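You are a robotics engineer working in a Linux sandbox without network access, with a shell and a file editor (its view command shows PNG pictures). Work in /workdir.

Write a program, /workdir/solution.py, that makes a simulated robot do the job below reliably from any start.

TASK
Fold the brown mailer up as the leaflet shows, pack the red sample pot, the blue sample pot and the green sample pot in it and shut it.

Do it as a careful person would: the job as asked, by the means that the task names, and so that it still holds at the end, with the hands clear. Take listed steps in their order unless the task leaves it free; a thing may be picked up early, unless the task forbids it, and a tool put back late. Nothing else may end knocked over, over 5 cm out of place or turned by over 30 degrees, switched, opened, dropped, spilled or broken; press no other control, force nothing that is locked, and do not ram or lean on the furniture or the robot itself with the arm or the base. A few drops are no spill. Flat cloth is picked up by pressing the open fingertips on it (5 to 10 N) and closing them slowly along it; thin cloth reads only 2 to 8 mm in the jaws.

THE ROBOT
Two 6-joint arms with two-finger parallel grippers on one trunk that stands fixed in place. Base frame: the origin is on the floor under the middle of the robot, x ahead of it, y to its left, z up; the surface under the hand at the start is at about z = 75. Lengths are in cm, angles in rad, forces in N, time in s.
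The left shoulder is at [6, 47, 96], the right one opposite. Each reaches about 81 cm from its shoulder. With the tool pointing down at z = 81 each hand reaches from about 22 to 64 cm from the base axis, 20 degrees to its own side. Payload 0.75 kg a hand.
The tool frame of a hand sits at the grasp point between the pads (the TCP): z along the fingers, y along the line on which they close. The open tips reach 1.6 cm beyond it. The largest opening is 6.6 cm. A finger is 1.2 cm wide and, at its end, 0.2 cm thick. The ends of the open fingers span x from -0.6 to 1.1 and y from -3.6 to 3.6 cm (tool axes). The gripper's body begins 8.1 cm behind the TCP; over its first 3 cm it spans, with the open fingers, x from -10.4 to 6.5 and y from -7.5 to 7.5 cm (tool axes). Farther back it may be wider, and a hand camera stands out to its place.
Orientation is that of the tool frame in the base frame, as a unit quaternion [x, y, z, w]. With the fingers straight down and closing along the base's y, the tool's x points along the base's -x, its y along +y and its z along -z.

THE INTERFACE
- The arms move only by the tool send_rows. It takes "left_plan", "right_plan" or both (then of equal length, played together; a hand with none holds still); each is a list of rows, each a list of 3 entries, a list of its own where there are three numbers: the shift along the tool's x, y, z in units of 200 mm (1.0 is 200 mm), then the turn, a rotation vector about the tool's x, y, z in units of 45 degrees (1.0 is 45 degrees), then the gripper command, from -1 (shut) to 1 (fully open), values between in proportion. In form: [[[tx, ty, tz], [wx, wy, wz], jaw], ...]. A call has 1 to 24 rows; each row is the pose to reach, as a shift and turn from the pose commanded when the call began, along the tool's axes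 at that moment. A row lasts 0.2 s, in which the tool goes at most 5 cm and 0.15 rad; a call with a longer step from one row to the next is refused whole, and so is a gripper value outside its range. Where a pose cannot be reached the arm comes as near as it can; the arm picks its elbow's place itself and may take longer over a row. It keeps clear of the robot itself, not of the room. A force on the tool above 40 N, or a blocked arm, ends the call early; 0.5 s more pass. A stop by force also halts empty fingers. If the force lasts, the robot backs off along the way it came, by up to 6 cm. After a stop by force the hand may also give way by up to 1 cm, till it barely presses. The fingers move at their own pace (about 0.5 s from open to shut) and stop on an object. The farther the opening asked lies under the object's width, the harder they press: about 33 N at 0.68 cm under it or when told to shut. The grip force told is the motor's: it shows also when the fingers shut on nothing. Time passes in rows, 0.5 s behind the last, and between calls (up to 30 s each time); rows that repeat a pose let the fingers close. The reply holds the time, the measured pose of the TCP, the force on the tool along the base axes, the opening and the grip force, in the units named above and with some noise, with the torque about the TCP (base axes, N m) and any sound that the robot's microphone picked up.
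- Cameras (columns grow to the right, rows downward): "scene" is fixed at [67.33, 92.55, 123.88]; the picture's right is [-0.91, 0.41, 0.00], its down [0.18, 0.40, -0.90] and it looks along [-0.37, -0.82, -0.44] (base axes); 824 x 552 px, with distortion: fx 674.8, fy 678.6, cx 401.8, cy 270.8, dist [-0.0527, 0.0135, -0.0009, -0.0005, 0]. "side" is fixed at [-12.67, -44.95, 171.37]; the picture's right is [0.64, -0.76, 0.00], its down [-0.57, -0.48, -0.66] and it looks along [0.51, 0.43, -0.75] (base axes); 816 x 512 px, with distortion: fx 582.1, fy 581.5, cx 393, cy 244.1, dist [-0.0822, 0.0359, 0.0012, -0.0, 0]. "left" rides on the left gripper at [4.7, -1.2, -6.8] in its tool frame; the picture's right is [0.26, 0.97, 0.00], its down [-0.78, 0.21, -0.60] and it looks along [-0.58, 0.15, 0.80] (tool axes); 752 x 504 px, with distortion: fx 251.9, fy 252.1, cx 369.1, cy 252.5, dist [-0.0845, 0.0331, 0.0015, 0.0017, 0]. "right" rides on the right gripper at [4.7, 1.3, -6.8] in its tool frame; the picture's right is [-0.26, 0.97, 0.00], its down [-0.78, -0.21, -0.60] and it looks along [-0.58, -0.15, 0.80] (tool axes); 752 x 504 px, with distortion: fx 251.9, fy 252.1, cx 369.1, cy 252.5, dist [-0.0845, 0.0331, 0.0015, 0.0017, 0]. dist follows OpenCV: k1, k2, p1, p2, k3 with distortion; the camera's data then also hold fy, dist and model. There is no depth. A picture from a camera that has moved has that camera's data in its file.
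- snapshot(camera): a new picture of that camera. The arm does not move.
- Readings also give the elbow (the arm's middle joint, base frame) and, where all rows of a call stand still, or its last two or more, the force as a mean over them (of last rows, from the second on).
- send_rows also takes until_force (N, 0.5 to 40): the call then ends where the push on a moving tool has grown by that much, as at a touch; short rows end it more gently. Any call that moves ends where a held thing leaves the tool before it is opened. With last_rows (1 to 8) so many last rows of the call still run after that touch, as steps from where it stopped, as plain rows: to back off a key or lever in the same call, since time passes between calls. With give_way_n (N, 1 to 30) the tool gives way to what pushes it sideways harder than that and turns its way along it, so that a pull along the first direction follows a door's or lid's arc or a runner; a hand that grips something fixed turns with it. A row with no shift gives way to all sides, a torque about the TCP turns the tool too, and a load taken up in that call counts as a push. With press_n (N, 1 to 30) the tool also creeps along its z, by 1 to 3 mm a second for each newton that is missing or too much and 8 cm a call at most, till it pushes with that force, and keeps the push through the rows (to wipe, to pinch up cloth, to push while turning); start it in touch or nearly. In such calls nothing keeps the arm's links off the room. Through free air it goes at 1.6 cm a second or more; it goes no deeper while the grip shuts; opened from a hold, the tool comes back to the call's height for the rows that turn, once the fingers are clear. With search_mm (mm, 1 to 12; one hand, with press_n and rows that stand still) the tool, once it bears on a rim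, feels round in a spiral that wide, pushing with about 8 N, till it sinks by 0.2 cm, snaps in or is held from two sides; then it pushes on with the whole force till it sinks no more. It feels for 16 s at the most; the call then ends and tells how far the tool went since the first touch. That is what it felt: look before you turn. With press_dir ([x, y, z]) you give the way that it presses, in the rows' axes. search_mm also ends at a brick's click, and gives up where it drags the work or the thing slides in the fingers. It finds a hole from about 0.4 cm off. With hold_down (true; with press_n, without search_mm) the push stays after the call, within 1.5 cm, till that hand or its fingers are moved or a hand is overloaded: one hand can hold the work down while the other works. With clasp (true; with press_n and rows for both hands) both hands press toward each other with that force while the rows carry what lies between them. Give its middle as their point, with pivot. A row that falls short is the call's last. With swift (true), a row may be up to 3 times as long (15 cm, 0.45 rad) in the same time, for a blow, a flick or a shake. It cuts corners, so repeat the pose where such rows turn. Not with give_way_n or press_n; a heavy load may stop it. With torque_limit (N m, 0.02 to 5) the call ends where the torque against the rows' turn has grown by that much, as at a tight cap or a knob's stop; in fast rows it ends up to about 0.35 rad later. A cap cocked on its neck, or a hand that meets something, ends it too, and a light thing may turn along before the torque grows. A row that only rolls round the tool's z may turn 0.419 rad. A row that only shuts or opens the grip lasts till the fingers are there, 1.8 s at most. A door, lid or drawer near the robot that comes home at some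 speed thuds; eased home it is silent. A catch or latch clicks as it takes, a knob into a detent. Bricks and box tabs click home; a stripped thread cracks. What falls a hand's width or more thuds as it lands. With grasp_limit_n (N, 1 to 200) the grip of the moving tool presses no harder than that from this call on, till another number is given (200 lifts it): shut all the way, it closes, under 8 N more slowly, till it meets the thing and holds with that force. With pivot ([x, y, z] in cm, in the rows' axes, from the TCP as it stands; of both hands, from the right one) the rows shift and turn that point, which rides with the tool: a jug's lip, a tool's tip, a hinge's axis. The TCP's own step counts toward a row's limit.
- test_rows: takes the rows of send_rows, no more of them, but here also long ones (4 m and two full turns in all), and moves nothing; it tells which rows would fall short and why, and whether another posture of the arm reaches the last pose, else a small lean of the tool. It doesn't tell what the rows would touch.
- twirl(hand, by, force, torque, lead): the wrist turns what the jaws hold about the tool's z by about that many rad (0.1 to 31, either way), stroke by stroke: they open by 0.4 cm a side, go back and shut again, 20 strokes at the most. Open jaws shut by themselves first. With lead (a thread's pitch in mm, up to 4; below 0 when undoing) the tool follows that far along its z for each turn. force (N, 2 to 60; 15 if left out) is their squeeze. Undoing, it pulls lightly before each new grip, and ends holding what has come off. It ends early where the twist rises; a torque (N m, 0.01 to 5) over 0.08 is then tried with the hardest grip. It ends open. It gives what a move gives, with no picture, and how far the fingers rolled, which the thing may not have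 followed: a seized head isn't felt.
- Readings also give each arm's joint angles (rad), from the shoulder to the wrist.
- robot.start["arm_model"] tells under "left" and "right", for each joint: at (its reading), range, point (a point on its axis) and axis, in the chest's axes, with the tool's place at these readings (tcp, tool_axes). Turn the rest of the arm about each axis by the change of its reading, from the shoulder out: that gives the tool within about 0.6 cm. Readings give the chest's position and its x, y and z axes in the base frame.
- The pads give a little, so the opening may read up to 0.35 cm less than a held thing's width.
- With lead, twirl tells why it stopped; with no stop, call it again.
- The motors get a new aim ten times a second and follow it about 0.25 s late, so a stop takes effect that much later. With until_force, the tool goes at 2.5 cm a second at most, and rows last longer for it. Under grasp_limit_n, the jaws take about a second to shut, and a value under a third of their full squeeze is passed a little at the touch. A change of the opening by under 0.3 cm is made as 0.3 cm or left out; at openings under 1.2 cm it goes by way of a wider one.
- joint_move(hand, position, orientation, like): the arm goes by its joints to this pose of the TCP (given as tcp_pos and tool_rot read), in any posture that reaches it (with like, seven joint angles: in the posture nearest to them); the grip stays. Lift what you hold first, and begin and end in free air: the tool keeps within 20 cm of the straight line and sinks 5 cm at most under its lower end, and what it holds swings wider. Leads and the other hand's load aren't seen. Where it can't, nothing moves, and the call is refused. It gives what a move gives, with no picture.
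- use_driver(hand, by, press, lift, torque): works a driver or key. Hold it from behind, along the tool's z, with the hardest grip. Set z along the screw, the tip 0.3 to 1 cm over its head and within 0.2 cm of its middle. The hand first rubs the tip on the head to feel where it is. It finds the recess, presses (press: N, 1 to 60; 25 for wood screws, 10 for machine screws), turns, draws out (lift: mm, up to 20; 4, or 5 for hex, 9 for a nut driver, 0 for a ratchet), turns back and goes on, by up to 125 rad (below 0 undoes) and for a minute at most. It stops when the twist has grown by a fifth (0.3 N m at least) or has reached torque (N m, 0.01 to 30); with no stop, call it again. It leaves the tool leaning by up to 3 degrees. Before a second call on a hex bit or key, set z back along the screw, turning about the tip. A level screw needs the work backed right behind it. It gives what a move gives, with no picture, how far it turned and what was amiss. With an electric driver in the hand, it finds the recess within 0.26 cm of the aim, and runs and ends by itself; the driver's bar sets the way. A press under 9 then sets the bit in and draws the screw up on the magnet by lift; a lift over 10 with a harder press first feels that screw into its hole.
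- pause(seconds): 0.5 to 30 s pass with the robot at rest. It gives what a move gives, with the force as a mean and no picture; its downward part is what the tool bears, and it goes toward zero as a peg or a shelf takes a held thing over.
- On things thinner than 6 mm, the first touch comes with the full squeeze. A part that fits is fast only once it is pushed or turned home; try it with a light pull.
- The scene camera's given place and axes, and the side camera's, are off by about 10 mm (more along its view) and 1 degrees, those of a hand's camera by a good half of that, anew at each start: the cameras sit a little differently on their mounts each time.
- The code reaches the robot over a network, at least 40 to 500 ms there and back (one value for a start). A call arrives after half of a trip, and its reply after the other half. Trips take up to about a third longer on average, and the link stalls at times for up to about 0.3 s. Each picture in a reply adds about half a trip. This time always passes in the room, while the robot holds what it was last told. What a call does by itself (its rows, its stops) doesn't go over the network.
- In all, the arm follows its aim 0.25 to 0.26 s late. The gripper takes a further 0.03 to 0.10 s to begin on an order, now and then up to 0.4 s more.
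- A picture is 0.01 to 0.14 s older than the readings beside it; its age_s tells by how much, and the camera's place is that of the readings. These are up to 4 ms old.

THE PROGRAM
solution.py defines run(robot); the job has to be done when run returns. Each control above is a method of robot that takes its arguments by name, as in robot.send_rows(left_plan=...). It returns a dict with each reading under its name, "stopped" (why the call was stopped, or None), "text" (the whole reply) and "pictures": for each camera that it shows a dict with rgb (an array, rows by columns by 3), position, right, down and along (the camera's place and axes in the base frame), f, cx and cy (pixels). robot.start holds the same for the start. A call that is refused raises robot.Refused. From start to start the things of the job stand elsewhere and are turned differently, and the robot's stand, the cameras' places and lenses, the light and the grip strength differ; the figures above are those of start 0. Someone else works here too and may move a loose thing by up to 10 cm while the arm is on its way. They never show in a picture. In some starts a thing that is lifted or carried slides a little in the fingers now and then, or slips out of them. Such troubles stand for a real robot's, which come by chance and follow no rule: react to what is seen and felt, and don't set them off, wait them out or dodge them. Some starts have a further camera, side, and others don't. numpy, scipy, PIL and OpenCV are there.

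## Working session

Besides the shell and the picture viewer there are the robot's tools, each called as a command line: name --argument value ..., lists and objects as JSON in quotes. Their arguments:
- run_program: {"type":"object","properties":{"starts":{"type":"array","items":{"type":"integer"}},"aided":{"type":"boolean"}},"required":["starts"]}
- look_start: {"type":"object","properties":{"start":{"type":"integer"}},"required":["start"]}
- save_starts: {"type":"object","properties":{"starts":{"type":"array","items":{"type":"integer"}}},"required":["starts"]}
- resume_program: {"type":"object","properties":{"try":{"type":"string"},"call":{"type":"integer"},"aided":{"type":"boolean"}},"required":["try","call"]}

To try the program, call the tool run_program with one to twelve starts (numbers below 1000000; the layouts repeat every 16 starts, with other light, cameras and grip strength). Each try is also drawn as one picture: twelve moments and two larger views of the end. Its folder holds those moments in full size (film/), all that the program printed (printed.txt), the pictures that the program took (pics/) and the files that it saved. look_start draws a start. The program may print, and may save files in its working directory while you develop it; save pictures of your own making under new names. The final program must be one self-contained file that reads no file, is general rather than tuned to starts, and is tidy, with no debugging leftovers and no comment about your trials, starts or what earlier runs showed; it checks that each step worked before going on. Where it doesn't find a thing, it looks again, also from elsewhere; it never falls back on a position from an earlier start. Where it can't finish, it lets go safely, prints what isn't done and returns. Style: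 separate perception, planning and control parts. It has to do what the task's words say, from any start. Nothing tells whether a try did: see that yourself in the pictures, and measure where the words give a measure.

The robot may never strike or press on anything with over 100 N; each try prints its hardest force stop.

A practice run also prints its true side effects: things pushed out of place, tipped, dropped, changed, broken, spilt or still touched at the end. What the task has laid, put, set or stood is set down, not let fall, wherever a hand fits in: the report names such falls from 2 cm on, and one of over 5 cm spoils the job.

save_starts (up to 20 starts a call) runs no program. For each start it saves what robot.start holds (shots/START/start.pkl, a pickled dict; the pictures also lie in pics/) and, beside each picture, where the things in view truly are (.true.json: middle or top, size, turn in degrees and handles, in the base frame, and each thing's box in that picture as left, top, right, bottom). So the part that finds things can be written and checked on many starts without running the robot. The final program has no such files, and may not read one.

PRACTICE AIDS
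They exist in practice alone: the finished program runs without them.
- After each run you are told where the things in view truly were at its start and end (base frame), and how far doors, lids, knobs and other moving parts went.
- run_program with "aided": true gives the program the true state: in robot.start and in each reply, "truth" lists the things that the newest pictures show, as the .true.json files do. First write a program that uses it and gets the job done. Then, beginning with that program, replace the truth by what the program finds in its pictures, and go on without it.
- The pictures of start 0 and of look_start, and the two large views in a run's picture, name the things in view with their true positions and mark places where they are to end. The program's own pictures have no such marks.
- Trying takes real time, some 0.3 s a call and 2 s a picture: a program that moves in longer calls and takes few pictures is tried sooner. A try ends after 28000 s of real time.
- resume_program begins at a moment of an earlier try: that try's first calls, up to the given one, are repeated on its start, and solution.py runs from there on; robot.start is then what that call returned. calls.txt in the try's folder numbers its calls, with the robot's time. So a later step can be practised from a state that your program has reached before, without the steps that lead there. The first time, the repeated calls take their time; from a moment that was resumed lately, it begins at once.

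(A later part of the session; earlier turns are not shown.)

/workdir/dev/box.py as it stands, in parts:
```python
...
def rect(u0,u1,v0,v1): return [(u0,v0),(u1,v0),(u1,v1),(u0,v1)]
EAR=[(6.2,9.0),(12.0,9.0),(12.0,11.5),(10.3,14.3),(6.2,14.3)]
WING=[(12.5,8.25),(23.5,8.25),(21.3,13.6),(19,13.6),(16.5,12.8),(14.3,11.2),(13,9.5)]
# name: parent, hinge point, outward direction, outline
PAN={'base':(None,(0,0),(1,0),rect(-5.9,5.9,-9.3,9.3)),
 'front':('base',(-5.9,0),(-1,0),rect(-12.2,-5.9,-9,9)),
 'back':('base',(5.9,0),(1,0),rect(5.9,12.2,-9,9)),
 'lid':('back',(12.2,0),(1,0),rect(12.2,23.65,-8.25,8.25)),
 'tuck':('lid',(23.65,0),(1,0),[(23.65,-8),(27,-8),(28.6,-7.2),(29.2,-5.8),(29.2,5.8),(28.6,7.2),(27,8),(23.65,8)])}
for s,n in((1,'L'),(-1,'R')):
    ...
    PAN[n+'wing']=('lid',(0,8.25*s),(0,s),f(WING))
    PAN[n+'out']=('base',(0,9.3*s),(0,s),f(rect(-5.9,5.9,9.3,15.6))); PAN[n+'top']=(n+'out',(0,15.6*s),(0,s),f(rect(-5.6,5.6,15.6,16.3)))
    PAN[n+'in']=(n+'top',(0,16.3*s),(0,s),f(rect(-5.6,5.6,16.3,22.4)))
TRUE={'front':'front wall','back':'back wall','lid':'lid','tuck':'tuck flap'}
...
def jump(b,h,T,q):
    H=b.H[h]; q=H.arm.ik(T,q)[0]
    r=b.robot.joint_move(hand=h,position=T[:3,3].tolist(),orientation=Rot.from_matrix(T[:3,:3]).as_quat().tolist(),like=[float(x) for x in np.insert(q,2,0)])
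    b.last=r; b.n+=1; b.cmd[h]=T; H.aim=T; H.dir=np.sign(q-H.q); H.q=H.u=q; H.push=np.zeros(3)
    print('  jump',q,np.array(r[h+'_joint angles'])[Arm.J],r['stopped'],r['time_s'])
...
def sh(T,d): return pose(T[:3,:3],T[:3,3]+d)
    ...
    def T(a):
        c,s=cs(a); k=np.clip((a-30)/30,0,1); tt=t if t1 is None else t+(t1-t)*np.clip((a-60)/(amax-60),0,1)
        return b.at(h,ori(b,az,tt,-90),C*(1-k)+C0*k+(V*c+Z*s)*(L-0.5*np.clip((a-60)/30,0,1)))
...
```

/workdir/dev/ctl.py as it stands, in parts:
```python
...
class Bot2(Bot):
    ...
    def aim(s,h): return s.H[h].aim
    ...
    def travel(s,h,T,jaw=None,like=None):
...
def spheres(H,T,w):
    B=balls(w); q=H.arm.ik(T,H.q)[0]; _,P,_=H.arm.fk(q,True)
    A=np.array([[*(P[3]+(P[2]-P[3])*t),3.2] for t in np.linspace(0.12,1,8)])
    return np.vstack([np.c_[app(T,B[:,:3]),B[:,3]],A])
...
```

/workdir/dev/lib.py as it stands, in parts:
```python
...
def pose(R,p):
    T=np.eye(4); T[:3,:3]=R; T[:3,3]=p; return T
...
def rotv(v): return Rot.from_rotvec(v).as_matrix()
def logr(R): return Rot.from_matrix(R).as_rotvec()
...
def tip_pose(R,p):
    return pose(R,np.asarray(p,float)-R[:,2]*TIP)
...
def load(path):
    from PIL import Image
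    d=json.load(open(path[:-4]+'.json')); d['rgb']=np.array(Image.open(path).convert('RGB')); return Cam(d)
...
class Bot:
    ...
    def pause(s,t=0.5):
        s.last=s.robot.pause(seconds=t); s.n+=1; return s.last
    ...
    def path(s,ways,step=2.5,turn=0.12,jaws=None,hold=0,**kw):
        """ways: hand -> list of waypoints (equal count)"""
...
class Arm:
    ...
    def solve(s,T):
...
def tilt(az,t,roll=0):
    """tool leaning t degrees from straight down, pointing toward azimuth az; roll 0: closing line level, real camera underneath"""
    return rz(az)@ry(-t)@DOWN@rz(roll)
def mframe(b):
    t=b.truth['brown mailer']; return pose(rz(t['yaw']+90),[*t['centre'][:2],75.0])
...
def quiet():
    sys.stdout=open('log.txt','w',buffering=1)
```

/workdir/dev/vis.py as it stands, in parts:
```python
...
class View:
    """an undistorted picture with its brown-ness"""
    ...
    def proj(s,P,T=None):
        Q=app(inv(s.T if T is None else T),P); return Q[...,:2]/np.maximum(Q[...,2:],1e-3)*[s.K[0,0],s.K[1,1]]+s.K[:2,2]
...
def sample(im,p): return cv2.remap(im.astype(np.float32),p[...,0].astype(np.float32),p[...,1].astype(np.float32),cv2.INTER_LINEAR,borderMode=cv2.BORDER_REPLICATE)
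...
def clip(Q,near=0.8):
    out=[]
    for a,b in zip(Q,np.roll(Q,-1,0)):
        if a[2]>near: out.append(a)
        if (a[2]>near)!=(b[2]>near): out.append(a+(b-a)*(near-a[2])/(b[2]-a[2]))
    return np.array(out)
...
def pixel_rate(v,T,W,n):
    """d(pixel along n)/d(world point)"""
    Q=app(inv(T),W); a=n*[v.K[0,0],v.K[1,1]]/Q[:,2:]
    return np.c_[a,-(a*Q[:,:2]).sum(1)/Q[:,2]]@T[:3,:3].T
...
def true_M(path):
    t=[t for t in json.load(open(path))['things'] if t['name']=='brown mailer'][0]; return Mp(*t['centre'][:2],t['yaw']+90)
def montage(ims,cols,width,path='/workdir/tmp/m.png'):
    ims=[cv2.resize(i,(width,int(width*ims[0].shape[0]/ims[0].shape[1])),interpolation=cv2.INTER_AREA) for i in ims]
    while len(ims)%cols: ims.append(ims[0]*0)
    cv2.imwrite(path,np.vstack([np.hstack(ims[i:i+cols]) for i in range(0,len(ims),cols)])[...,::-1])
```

View /workdir/tmp/m.png

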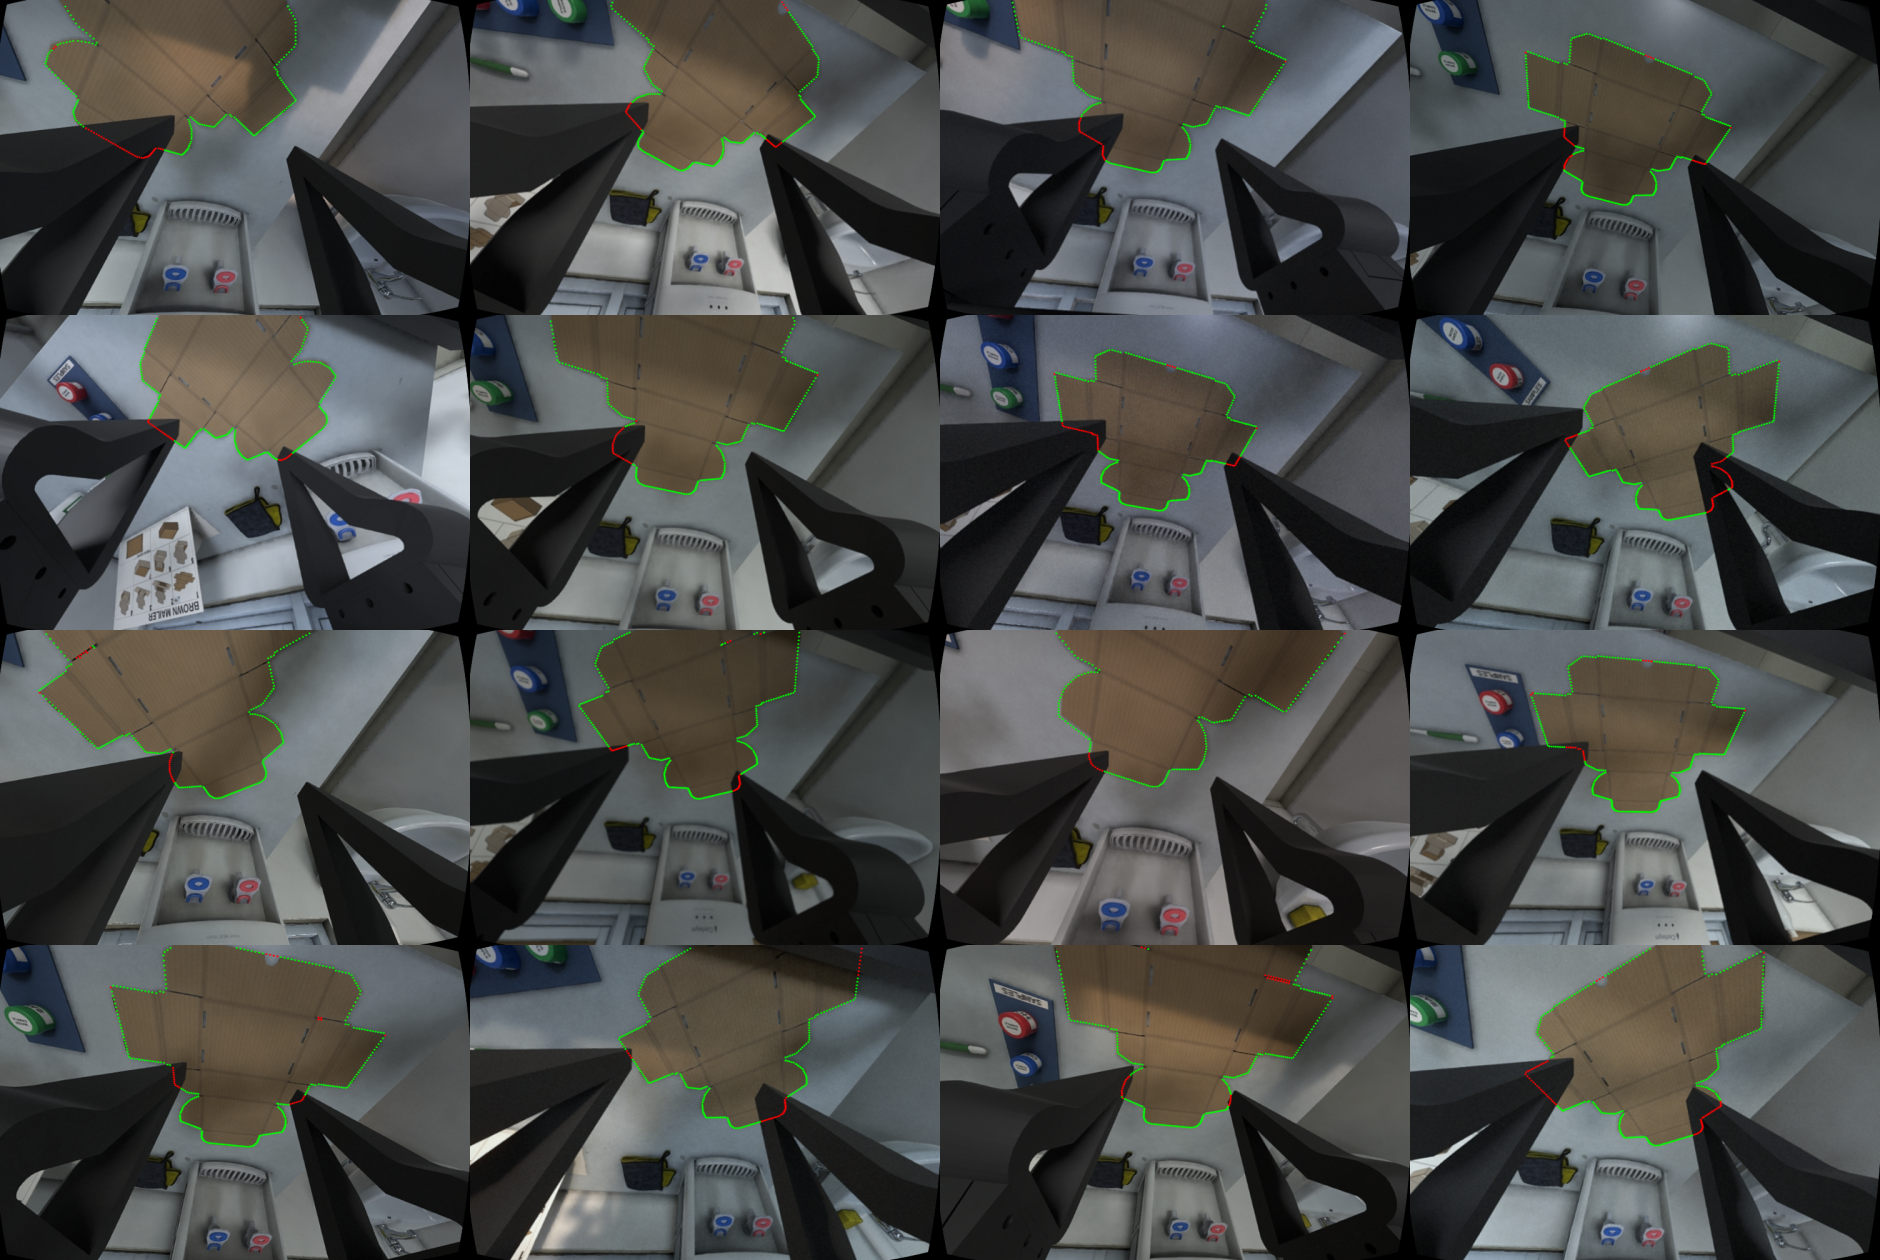

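```bash
cd /workdir && cat > tmp/t4.py <<'E'
import sys; sys.path.insert(0,'/workdir/dev')
from vis import *
fits=pickle.load(open('/workdir/tmp/fits.pkl','rb'))
S=36.0; us=np.arange(-13.5,30.5,1/S); vs=np.arange(24,-1,-1/S)
acc=0; ws=0
for s in range(16):
    v=View(load(f'/workdir/shots/{s}/pics/000_left.png')); M=true_M(f'/workdir/shots/{s}/pics/000_scene.true.json'); T=fits[s,'left']
    for sg in (1,-1):
        G=np.stack([*np.meshgrid(us,vs*sg),np.full((len(vs),len(us)),0.25)],-1); W=app(M,G); p=v.proj(W,T)
        d=W-T[:3,3]; w=(np.abs(d[...,2])/np.linalg.norm(d,axis=2)/app(inv(T),W)[...,2]**2*400)**2
        im=sample(v.rgb.astype(np.float32)/v.white*170,p); dark=cv2.dilate(((v.L<0.3*v.white)&~v.card).astype(np.uint8),np.ones((3,3)))
        dark=cv2.dilate(cv2.morphologyEx(dark,cv2.MORPH_OPEN,np.ones((9,9))),np.ones((5,5)))
        w=w*(sample(v.valid,p)>0.99)*(sample(dark,p)<0.01); acc=acc+im*w[...,None]; ws=ws+w
im=np.clip(acc/(ws[...,None]+1e-9),0,255).astype(np.uint8)
px=lambda u,v:(int(round((u+13.5)*S)),int(round((24-v)*S)))
for u in range(-13,31):
    for v in range(0,24): cv2.circle(im,px(u,v),2 if u%5==0 and v%5==0 else 1,(0,0,255),-1)
for k in PAN: cv2.polylines(im,[np.array([px(*q) for q in PAN[k][3]])],True,(255,0,0),1)
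cv2.imwrite('/workdir/tmp/m.png',im[...,::-1])
E
python3 tmp/t4.py
```

```text
(no output)
```

View /workdir/tmp/m.png

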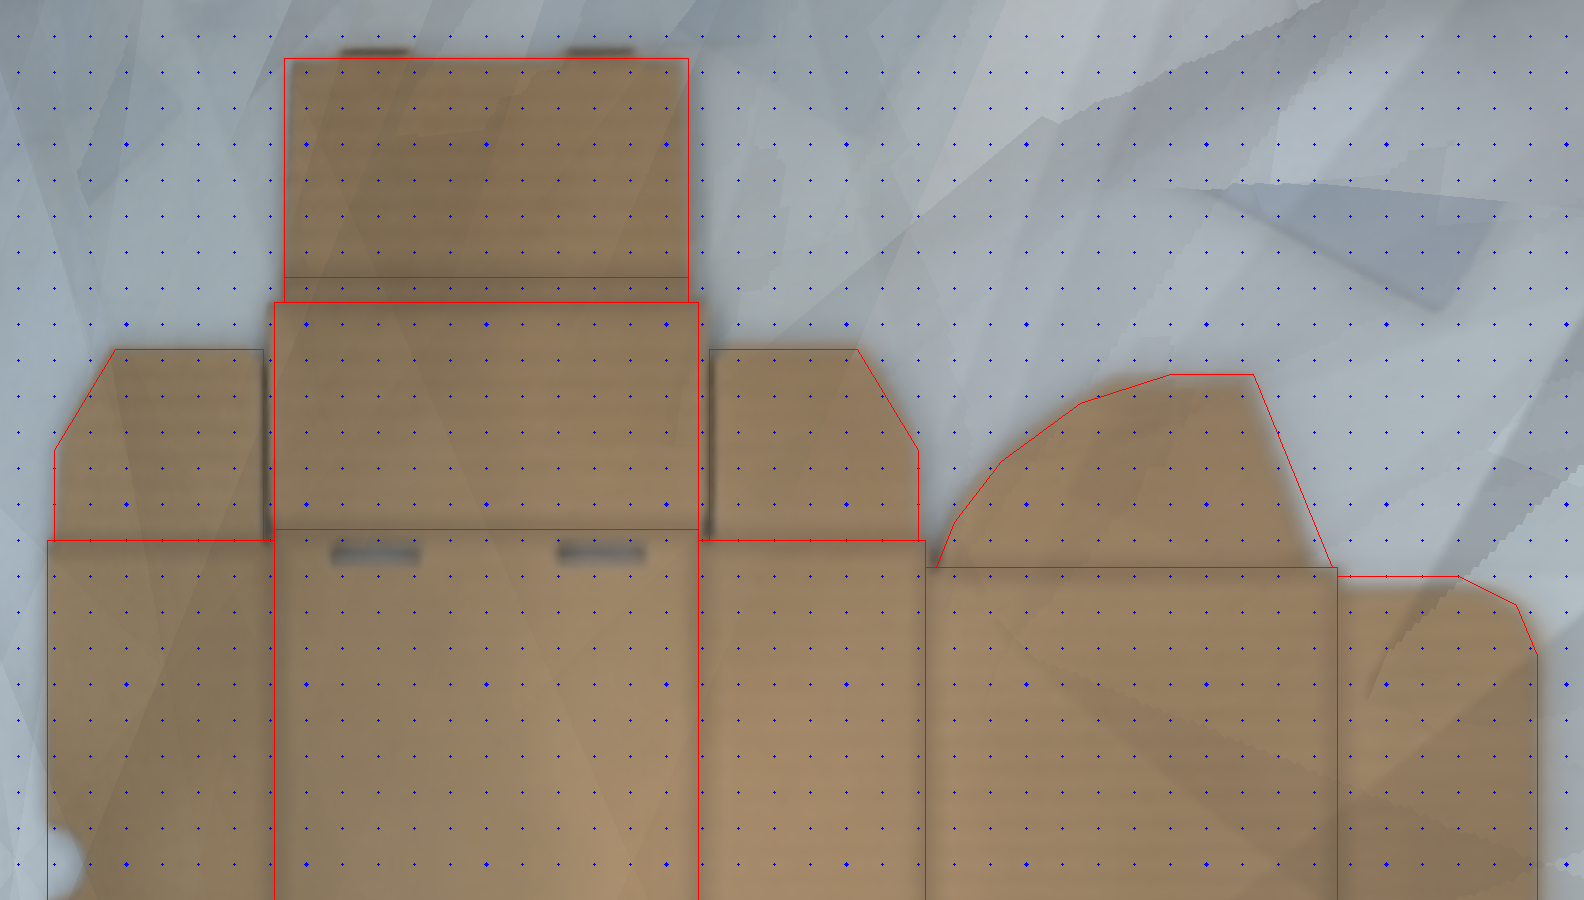

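```bash
cd /workdir && python3 - <<'E'
s=open('dev/box.py').read()
s=s.replace("EAR=[(6.2,9.0),(12.0,9.0),(12.0,11.5),(10.3,14.3),(6.2,14.3)]","EAR=[(6.3,9.0),(11.9,9.0),(11.9,11.5),(10.3,14.3),(6.3,14.3)]")
s=s.replace("WING=[(12.5,8.25),(23.5,8.25),(21.3,13.6),(19,13.6),(16.5,12.8),(14.3,11.2),(13,9.5)]","WING=[(12.6,8.25),(22.9,8.25),(21.2,13.5),(17.6,13.55),(16.0,12.65),(14.6,11.6),(13.4,10.1)]")
s=s.replace("[(23.65,-8),(27,-8),(28.6,-7.2),(29.2,-5.8),(29.2,5.8),(28.6,7.2),(27,8),(23.65,8)]","[(23.65,-7.7),(27.6,-7.7),(28.7,-7.2),(29.2,-6.2),(29.2,6.2),(28.7,7.2),(27.6,7.7),(23.65,7.7)]")
s=s.replace("f(rect(-5.9,5.9,9.3,15.6))","f(rect(-6.05,6.05,9.3,15.6))").replace("f(rect(-5.6,5.6,15.6,16.3))","f(rect(-5.45,5.45,15.6,16.3))").replace("f(rect(-5.6,5.6,16.3,22.4))","f(rect(-5.45,5.45,16.3,22.4))")
open('dev/box.py','w').write(s)
E
cat > tmp/t4.py <<'E'
import sys; sys.path.insert(0,'/workdir/dev')
from vis import *
ims=[]
for s,h in ((3,'left'),(2,'left'),(9,'right'),(12,'right')):
    st=pickle.load(open(f'/workdir/shots/{s}/start.pkl','rb')); v=View(Cam(st['pictures'][h])); Tt=pose(Rot.from_quat(st[h+'_tool_rot']).as_matrix(),st[h+'_tcp_pos'])
    X=inv(Tt)@v.T; print(s,h,X[:3,3],st[h+'_grip_width'])
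    im=cv2.resize((np.clip(v.rgb/255.*1.3,0,1)**0.55*255).astype(np.uint8)[120:440,120:640],None,fx=2,fy=2,interpolation=cv2.INTER_CUBIC)
    for sg in (1,-1):
        for x in (1,-1):
            for o in (0,1):
                p=(v.proj(np.array([[0.6*x,sg*(3.3+0.2*o),1.6],[3*x,sg*(3.3+2.5*o),-5.2]]),X)-[120,120]+0.25)*2
                cv2.line(im,tuple(p[0].astype(int)),tuple(p[1].astype(int)),(255,0,0) if o==0 else (0,255,0),1,cv2.LINE_AA)
    ims.append(im)
montage(ims,2,900)
E
python3 tmp/t4.py
```

```text
3 left [ 4.77 -1.23 -6.75] 6.6
2 left [ 4.72 -1.25 -6.75] 6.6
9 right [ 4.8   1.2  -6.75] 6.6
12 right [ 4.79  1.23 -6.77] 6.6
```

View /workdir/tmp/m.png

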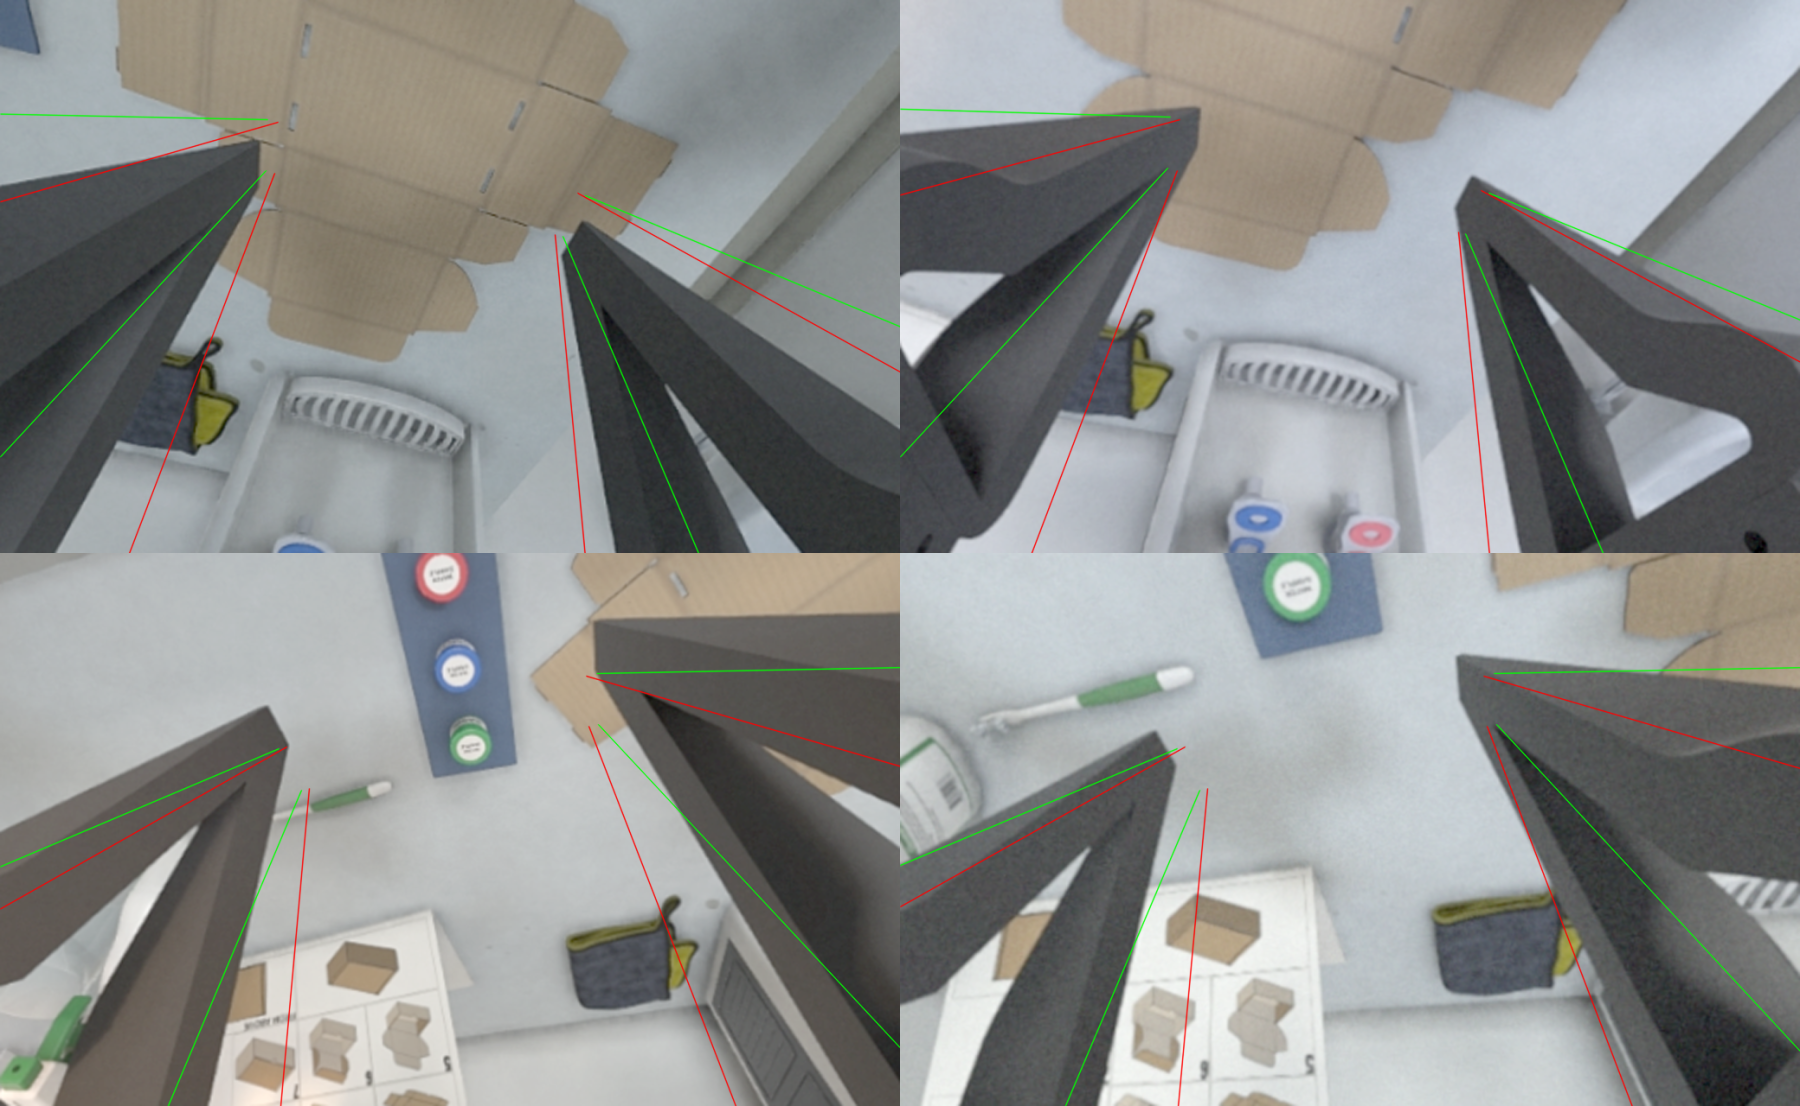

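```bash
cd /workdir && cat >> dev/vis.py <<'E'
FING=np.array([0.5,-0.5,0.35,0.2,-0.3,0.1])
def finger_rim(w,S=None,length=3.0):
    """points and tangents of the fingers' outline in the tool frame, and a point inside for each"""
    S=FING if S is None else S; P=[]; D=[]; C=[]
    for sg in (1,-1):
        a=np.array([S[0],sg*(w/2+0.15),TIP]); b=np.array([S[1],sg*w/2,TIP]); da=np.array([S[2],sg*S[3],-1]); db=np.array([S[4],sg*S[5],-1]); a0=a-[0,sg*0.15,0]
        for p,d,ts in ((a,da,np.linspace(0.2,length,12)),(b,db,np.linspace(0.2,length,12)),(b,a0-b,np.linspace(0.15,0.85,8))):
            P+=[p+d*t for t in ts]; D+=[d]*len(ts); C+=[(a+b+da+db)/2]*len(ts)
    return np.array(P),np.array(D),np.array(C)
def finger_px(v,X,w,S=None):
    P,D,C=finger_rim(w,S); p=v.proj(P,X); t=v.proj(P+0.05*D,X)-p; n=t[:,::-1]*[1,-1]/np.linalg.norm(t,axis=1)[:,None]
    return P,p,n*np.sign(((p-v.proj(C,X))*n).sum(1))[:,None]
def dark_edges(v,p,n,reach):
    k=np.arange(-reach-3,reach+4.); A=sample(v.f[...,0],p[:,None]+k[:,None]*n[:,None]); i=np.arange(3,len(k)-3); r=np.arange(len(p))
    step=(A[:,i+1]-A[:,i-1])/(A[:,i+1]+A[:,i-1]+10); j=np.argmax(step,1); d=np.maximum(np.diff(A[r[:,None],j[:,None]+np.arange(7)]),0)**2
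    return k[j]+0.5+(d*np.arange(6)).sum(1)/(d.sum(1)+1e-9),step[r,j]>0.1
def mount(v,X0,w,S=None):
    """camera pose in the tool frame, from where the fingertips show"""
    P,p,n=finger_px(v,X0,w,S); g=np.arange(-1.8,1.81,0.2); G=np.stack(np.meshgrid(g,g,g),-1).reshape(-1,3)
    q=v.proj(P[None]-G[:,None],X0); L=np.log(cv2.GaussianBlur(v.f[...,0],(0,0),1.5)+10)
    sc=np.clip(sample(L,q+4*n)-sample(L,q-4*n),-0.5,0.5).mean(1)-0.01*(G**2).sum(1); X=sh(X0,G[np.argmax(sc)])
    for reach in (8,5,3,3):
        P,p,n=finger_px(v,X,w,S); e,ok=dark_edges(v,p,n,reach); P,n,e,p=P[ok],n[ok],e[ok],p[ok]
        g=pixel_rate(v,X,P,n); Jm=-np.c_[g,np.cross(P-X[:3,3],g)]; x=np.zeros(6)
        x0=np.r_[X[:3,3]-X0[:3,3],logr(X[:3,:3]@X0[:3,:3].T)]; Pr=np.diag(1/np.repeat([0.6,np.radians(0.5)],3)**2)
        for it in range(5):
            r=e-Jm@x; s=max(0.6,reach/(2+2*it)); wt=1/(1+(r/s)**2)/s**2/6; x=np.linalg.solve(Jm.T@(wt[:,None]*Jm)+Pr,Jm.T@(wt*e)-Pr@x0)
        X=pose(rotv(x[3:])@X[:3,:3],X[:3,3]+x[:3])
    return X,dict(ok=ok,q=p+e[:,None]*n,n=n,r=r)
E
cat > tmp/t4.py <<'E'
import sys; sys.path.insert(0,'/workdir/dev')
from vis import *
from scipy.optimize import least_squares
D=[]
for s in range(16):
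  for h in HANDS:
    st=pickle.load(open(f'/workdir/shots/{s}/start.pkl','rb')); v=View(Cam(st['pictures'][h])); Tt=pose(Rot.from_quat(st[h+'_tool_rot']).as_matrix(),st[h+'_tcp_pos']); D.append((v,inv(Tt)@v.T))
S=FING.copy()
def upd(X,x): return pose(rotv(x[3:])@X[:3,:3],X[:3,3]+x[:3])
for it in range(3):
    O=[mount(v,X0,6.6,S) for v,X0 in D]; x0=np.array([np.r_[X[:3,3]-X0[:3,3],logr(X[:3,:3]@X0[:3,:3].T)] for (X,_),(v,X0) in zip(O,D)])
    def res(z):
        S=np.r_[z[0],-z[0],z[1:5]]; P=finger_rim(6.6,S)[0]; out=[]
        for (v,X0),(X,o),x in zip(D,O,z[5:].reshape(-1,6)):
            out+=[((v.proj(P[o['ok']],upd(X0,x))-o['q'])*o['n']).sum(1)/0.6,x/np.repeat([0.6,0.01],3)]
        return np.concatenate(out)
    r=least_squares(res,np.r_[S[0],S[2:],x0.ravel()],loss='soft_l1',max_nfev=15); S=np.r_[r.x[0],-r.x[0],r.x[1:5]]; x=r.x[5:].reshape(-1,6)
    print(S.round(3).tolist(),np.median(np.abs(r.fun))*0.6,'mean',x.mean(0)*[1,1,1,57,57,57],'sd',x.std(0)*[1,1,1,57,57,57])
ims=[]
for v,X0 in D:
    X,o=mount(v,X0,6.6,S); im=v.rgb.copy()
    for q in finger_px(v,X,6.6,S)[1]: cv2.circle(im,tuple((q*8).astype(int)),8,(255,0,0),-1,cv2.LINE_AA,3)
    ims.append(im[130:370,170:600])
print([round(float(np.median(np.abs(mount(v,X0,6.6,S)[1]['r']))),2) for v,X0 in D])
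montage(ims,6,300)
E
python3 tmp/t4.py
```

```text
[0.5, -0.5, 0.25, 0.371, -0.315, 0.082] 0.08942841455364547 mean [-0.35  0.06  0.1  -0.01 -0.63 -0.09] sd [0.48 0.38 0.59 0.25 0.27 0.4 ]
[0.498, -0.498, 0.211, 0.411, -0.338, 0.088] 0.07836954385951247 mean [-0.44  0.06  0.06 -0.01 -0.05 -0.09] sd [0.48 0.39 0.59 0.24 0.32 0.41]
[0.498, -0.498, 0.21, 0.411, -0.339, 0.088] 0.07841494992923558 mean [-0.44  0.06  0.06 -0.01 -0.05 -0.09] sd [0.47 0.39 0.59 0.24 0.33 0.42]
[0.12, 0.16, 0.08, 0.08, 0.09, 0.11, 0.1, 0.08, 0.1, 0.14, 0.06, 0.11, 0.1, 0.08, 0.1, 0.07, 0.12, 0.07, 0.11, 0.09, 0.09, 0.06, 0.08, 0.12, 0.06, 0.12, 0.07, 0.15, 0.06, 0.11, 0.07, 0.1]
```

View /workdir/tmp/m.png

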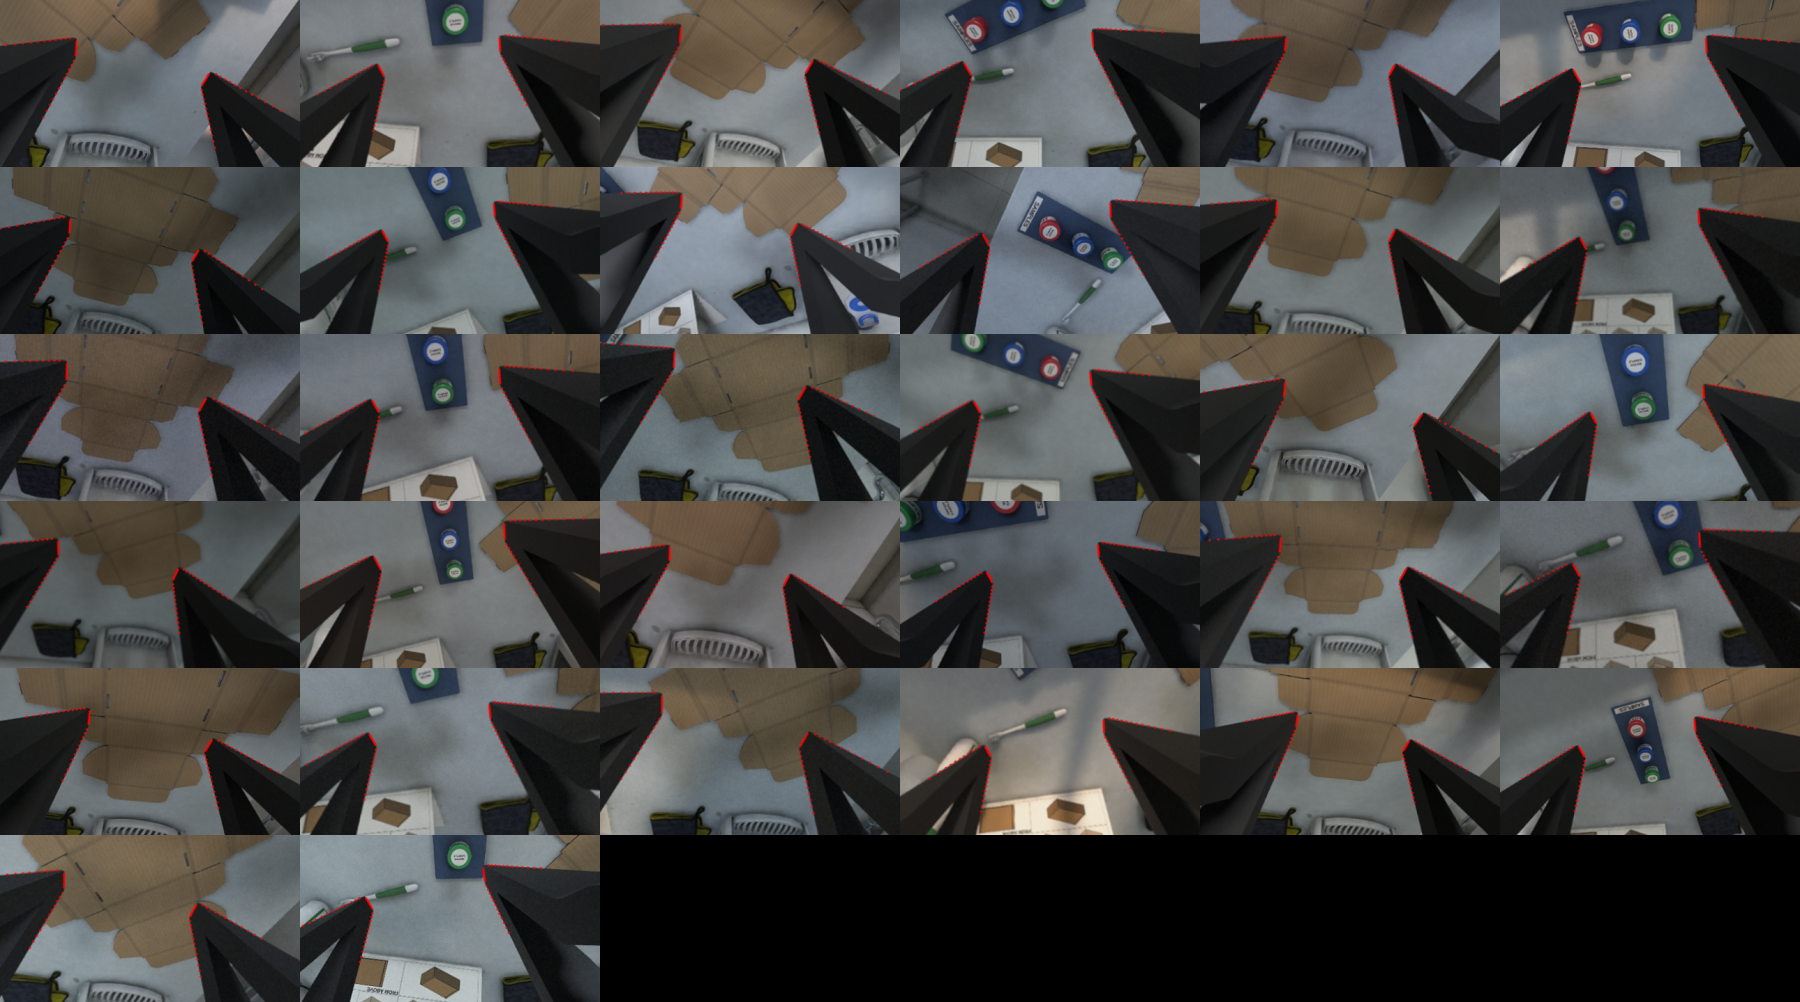

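```bash
cd /workdir && sed -i 's/^FING=.*/FING=np.array([0.5,-0.5,0.21,0.411,-0.339,0.088])/' dev/vis.py
cat > solution.py <<'E'
import sys; sys.path.insert(0,'/workdir/dev')
from box import *
def run(robot):
    quiet(); b=Bot2(robot); M=mframe(b); rng=np.random.default_rng(1); D=[]; home={h:b.aim(h) for h in HANDS}
    def shot(h):
        r=b.robot.snapshot(camera=h); D.append((h,r['pictures'][h],{k:v for k,v in b.last.items() if k not in('pictures','truth','text')},b.cmd[h].copy()))
    b.travel('right',tip_pose(tilt(0,0),[32,-28,95]))
    for h,N in (('left',26),('right',14)):
        H=b.H[h]; n=0
        while n<N:
            az=rng.uniform(-140,50) if h=='left' else rng.uniform(0,120); R=tilt(az,rng.uniform(0,65),rng.uniform(-180,180))
            d=R@np.array([-0.25,0,0.97]); c=app(M,[rng.uniform(0,8),rng.uniform(-4,4),0])-d*rng.uniform(26,34); T=pose(R,c-R@[4.7,0,-6.8])
            Q=H.arm.solve(T)
            if not Q: continue
            q=Q[rng.integers(len(Q))]; H0=H.q; H.q=q; S=spheres(H,T,6.6); H.q=H0
            if (S[:,2]-S[:,3]).min()<85 or (S[:,0]-S[:,3])[S[:,2]<100].min()<20 or S[:,0].max()>56 or abs(q[4])<0.25: continue
            try: jump(b,h,T,q)
            except robot.Refused as e: print('refused',e); continue
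            b.pause(0.5); shot(h); n+=1
        if h=='left': jump(b,h,tip_pose(tilt(0,0),[32,52,100]),np.array([0,0,2,0,1,0]))
    pickle.dump((M,robot.start,D),open('cal.pkl','wb'))
E
```

```text
(no output)
```

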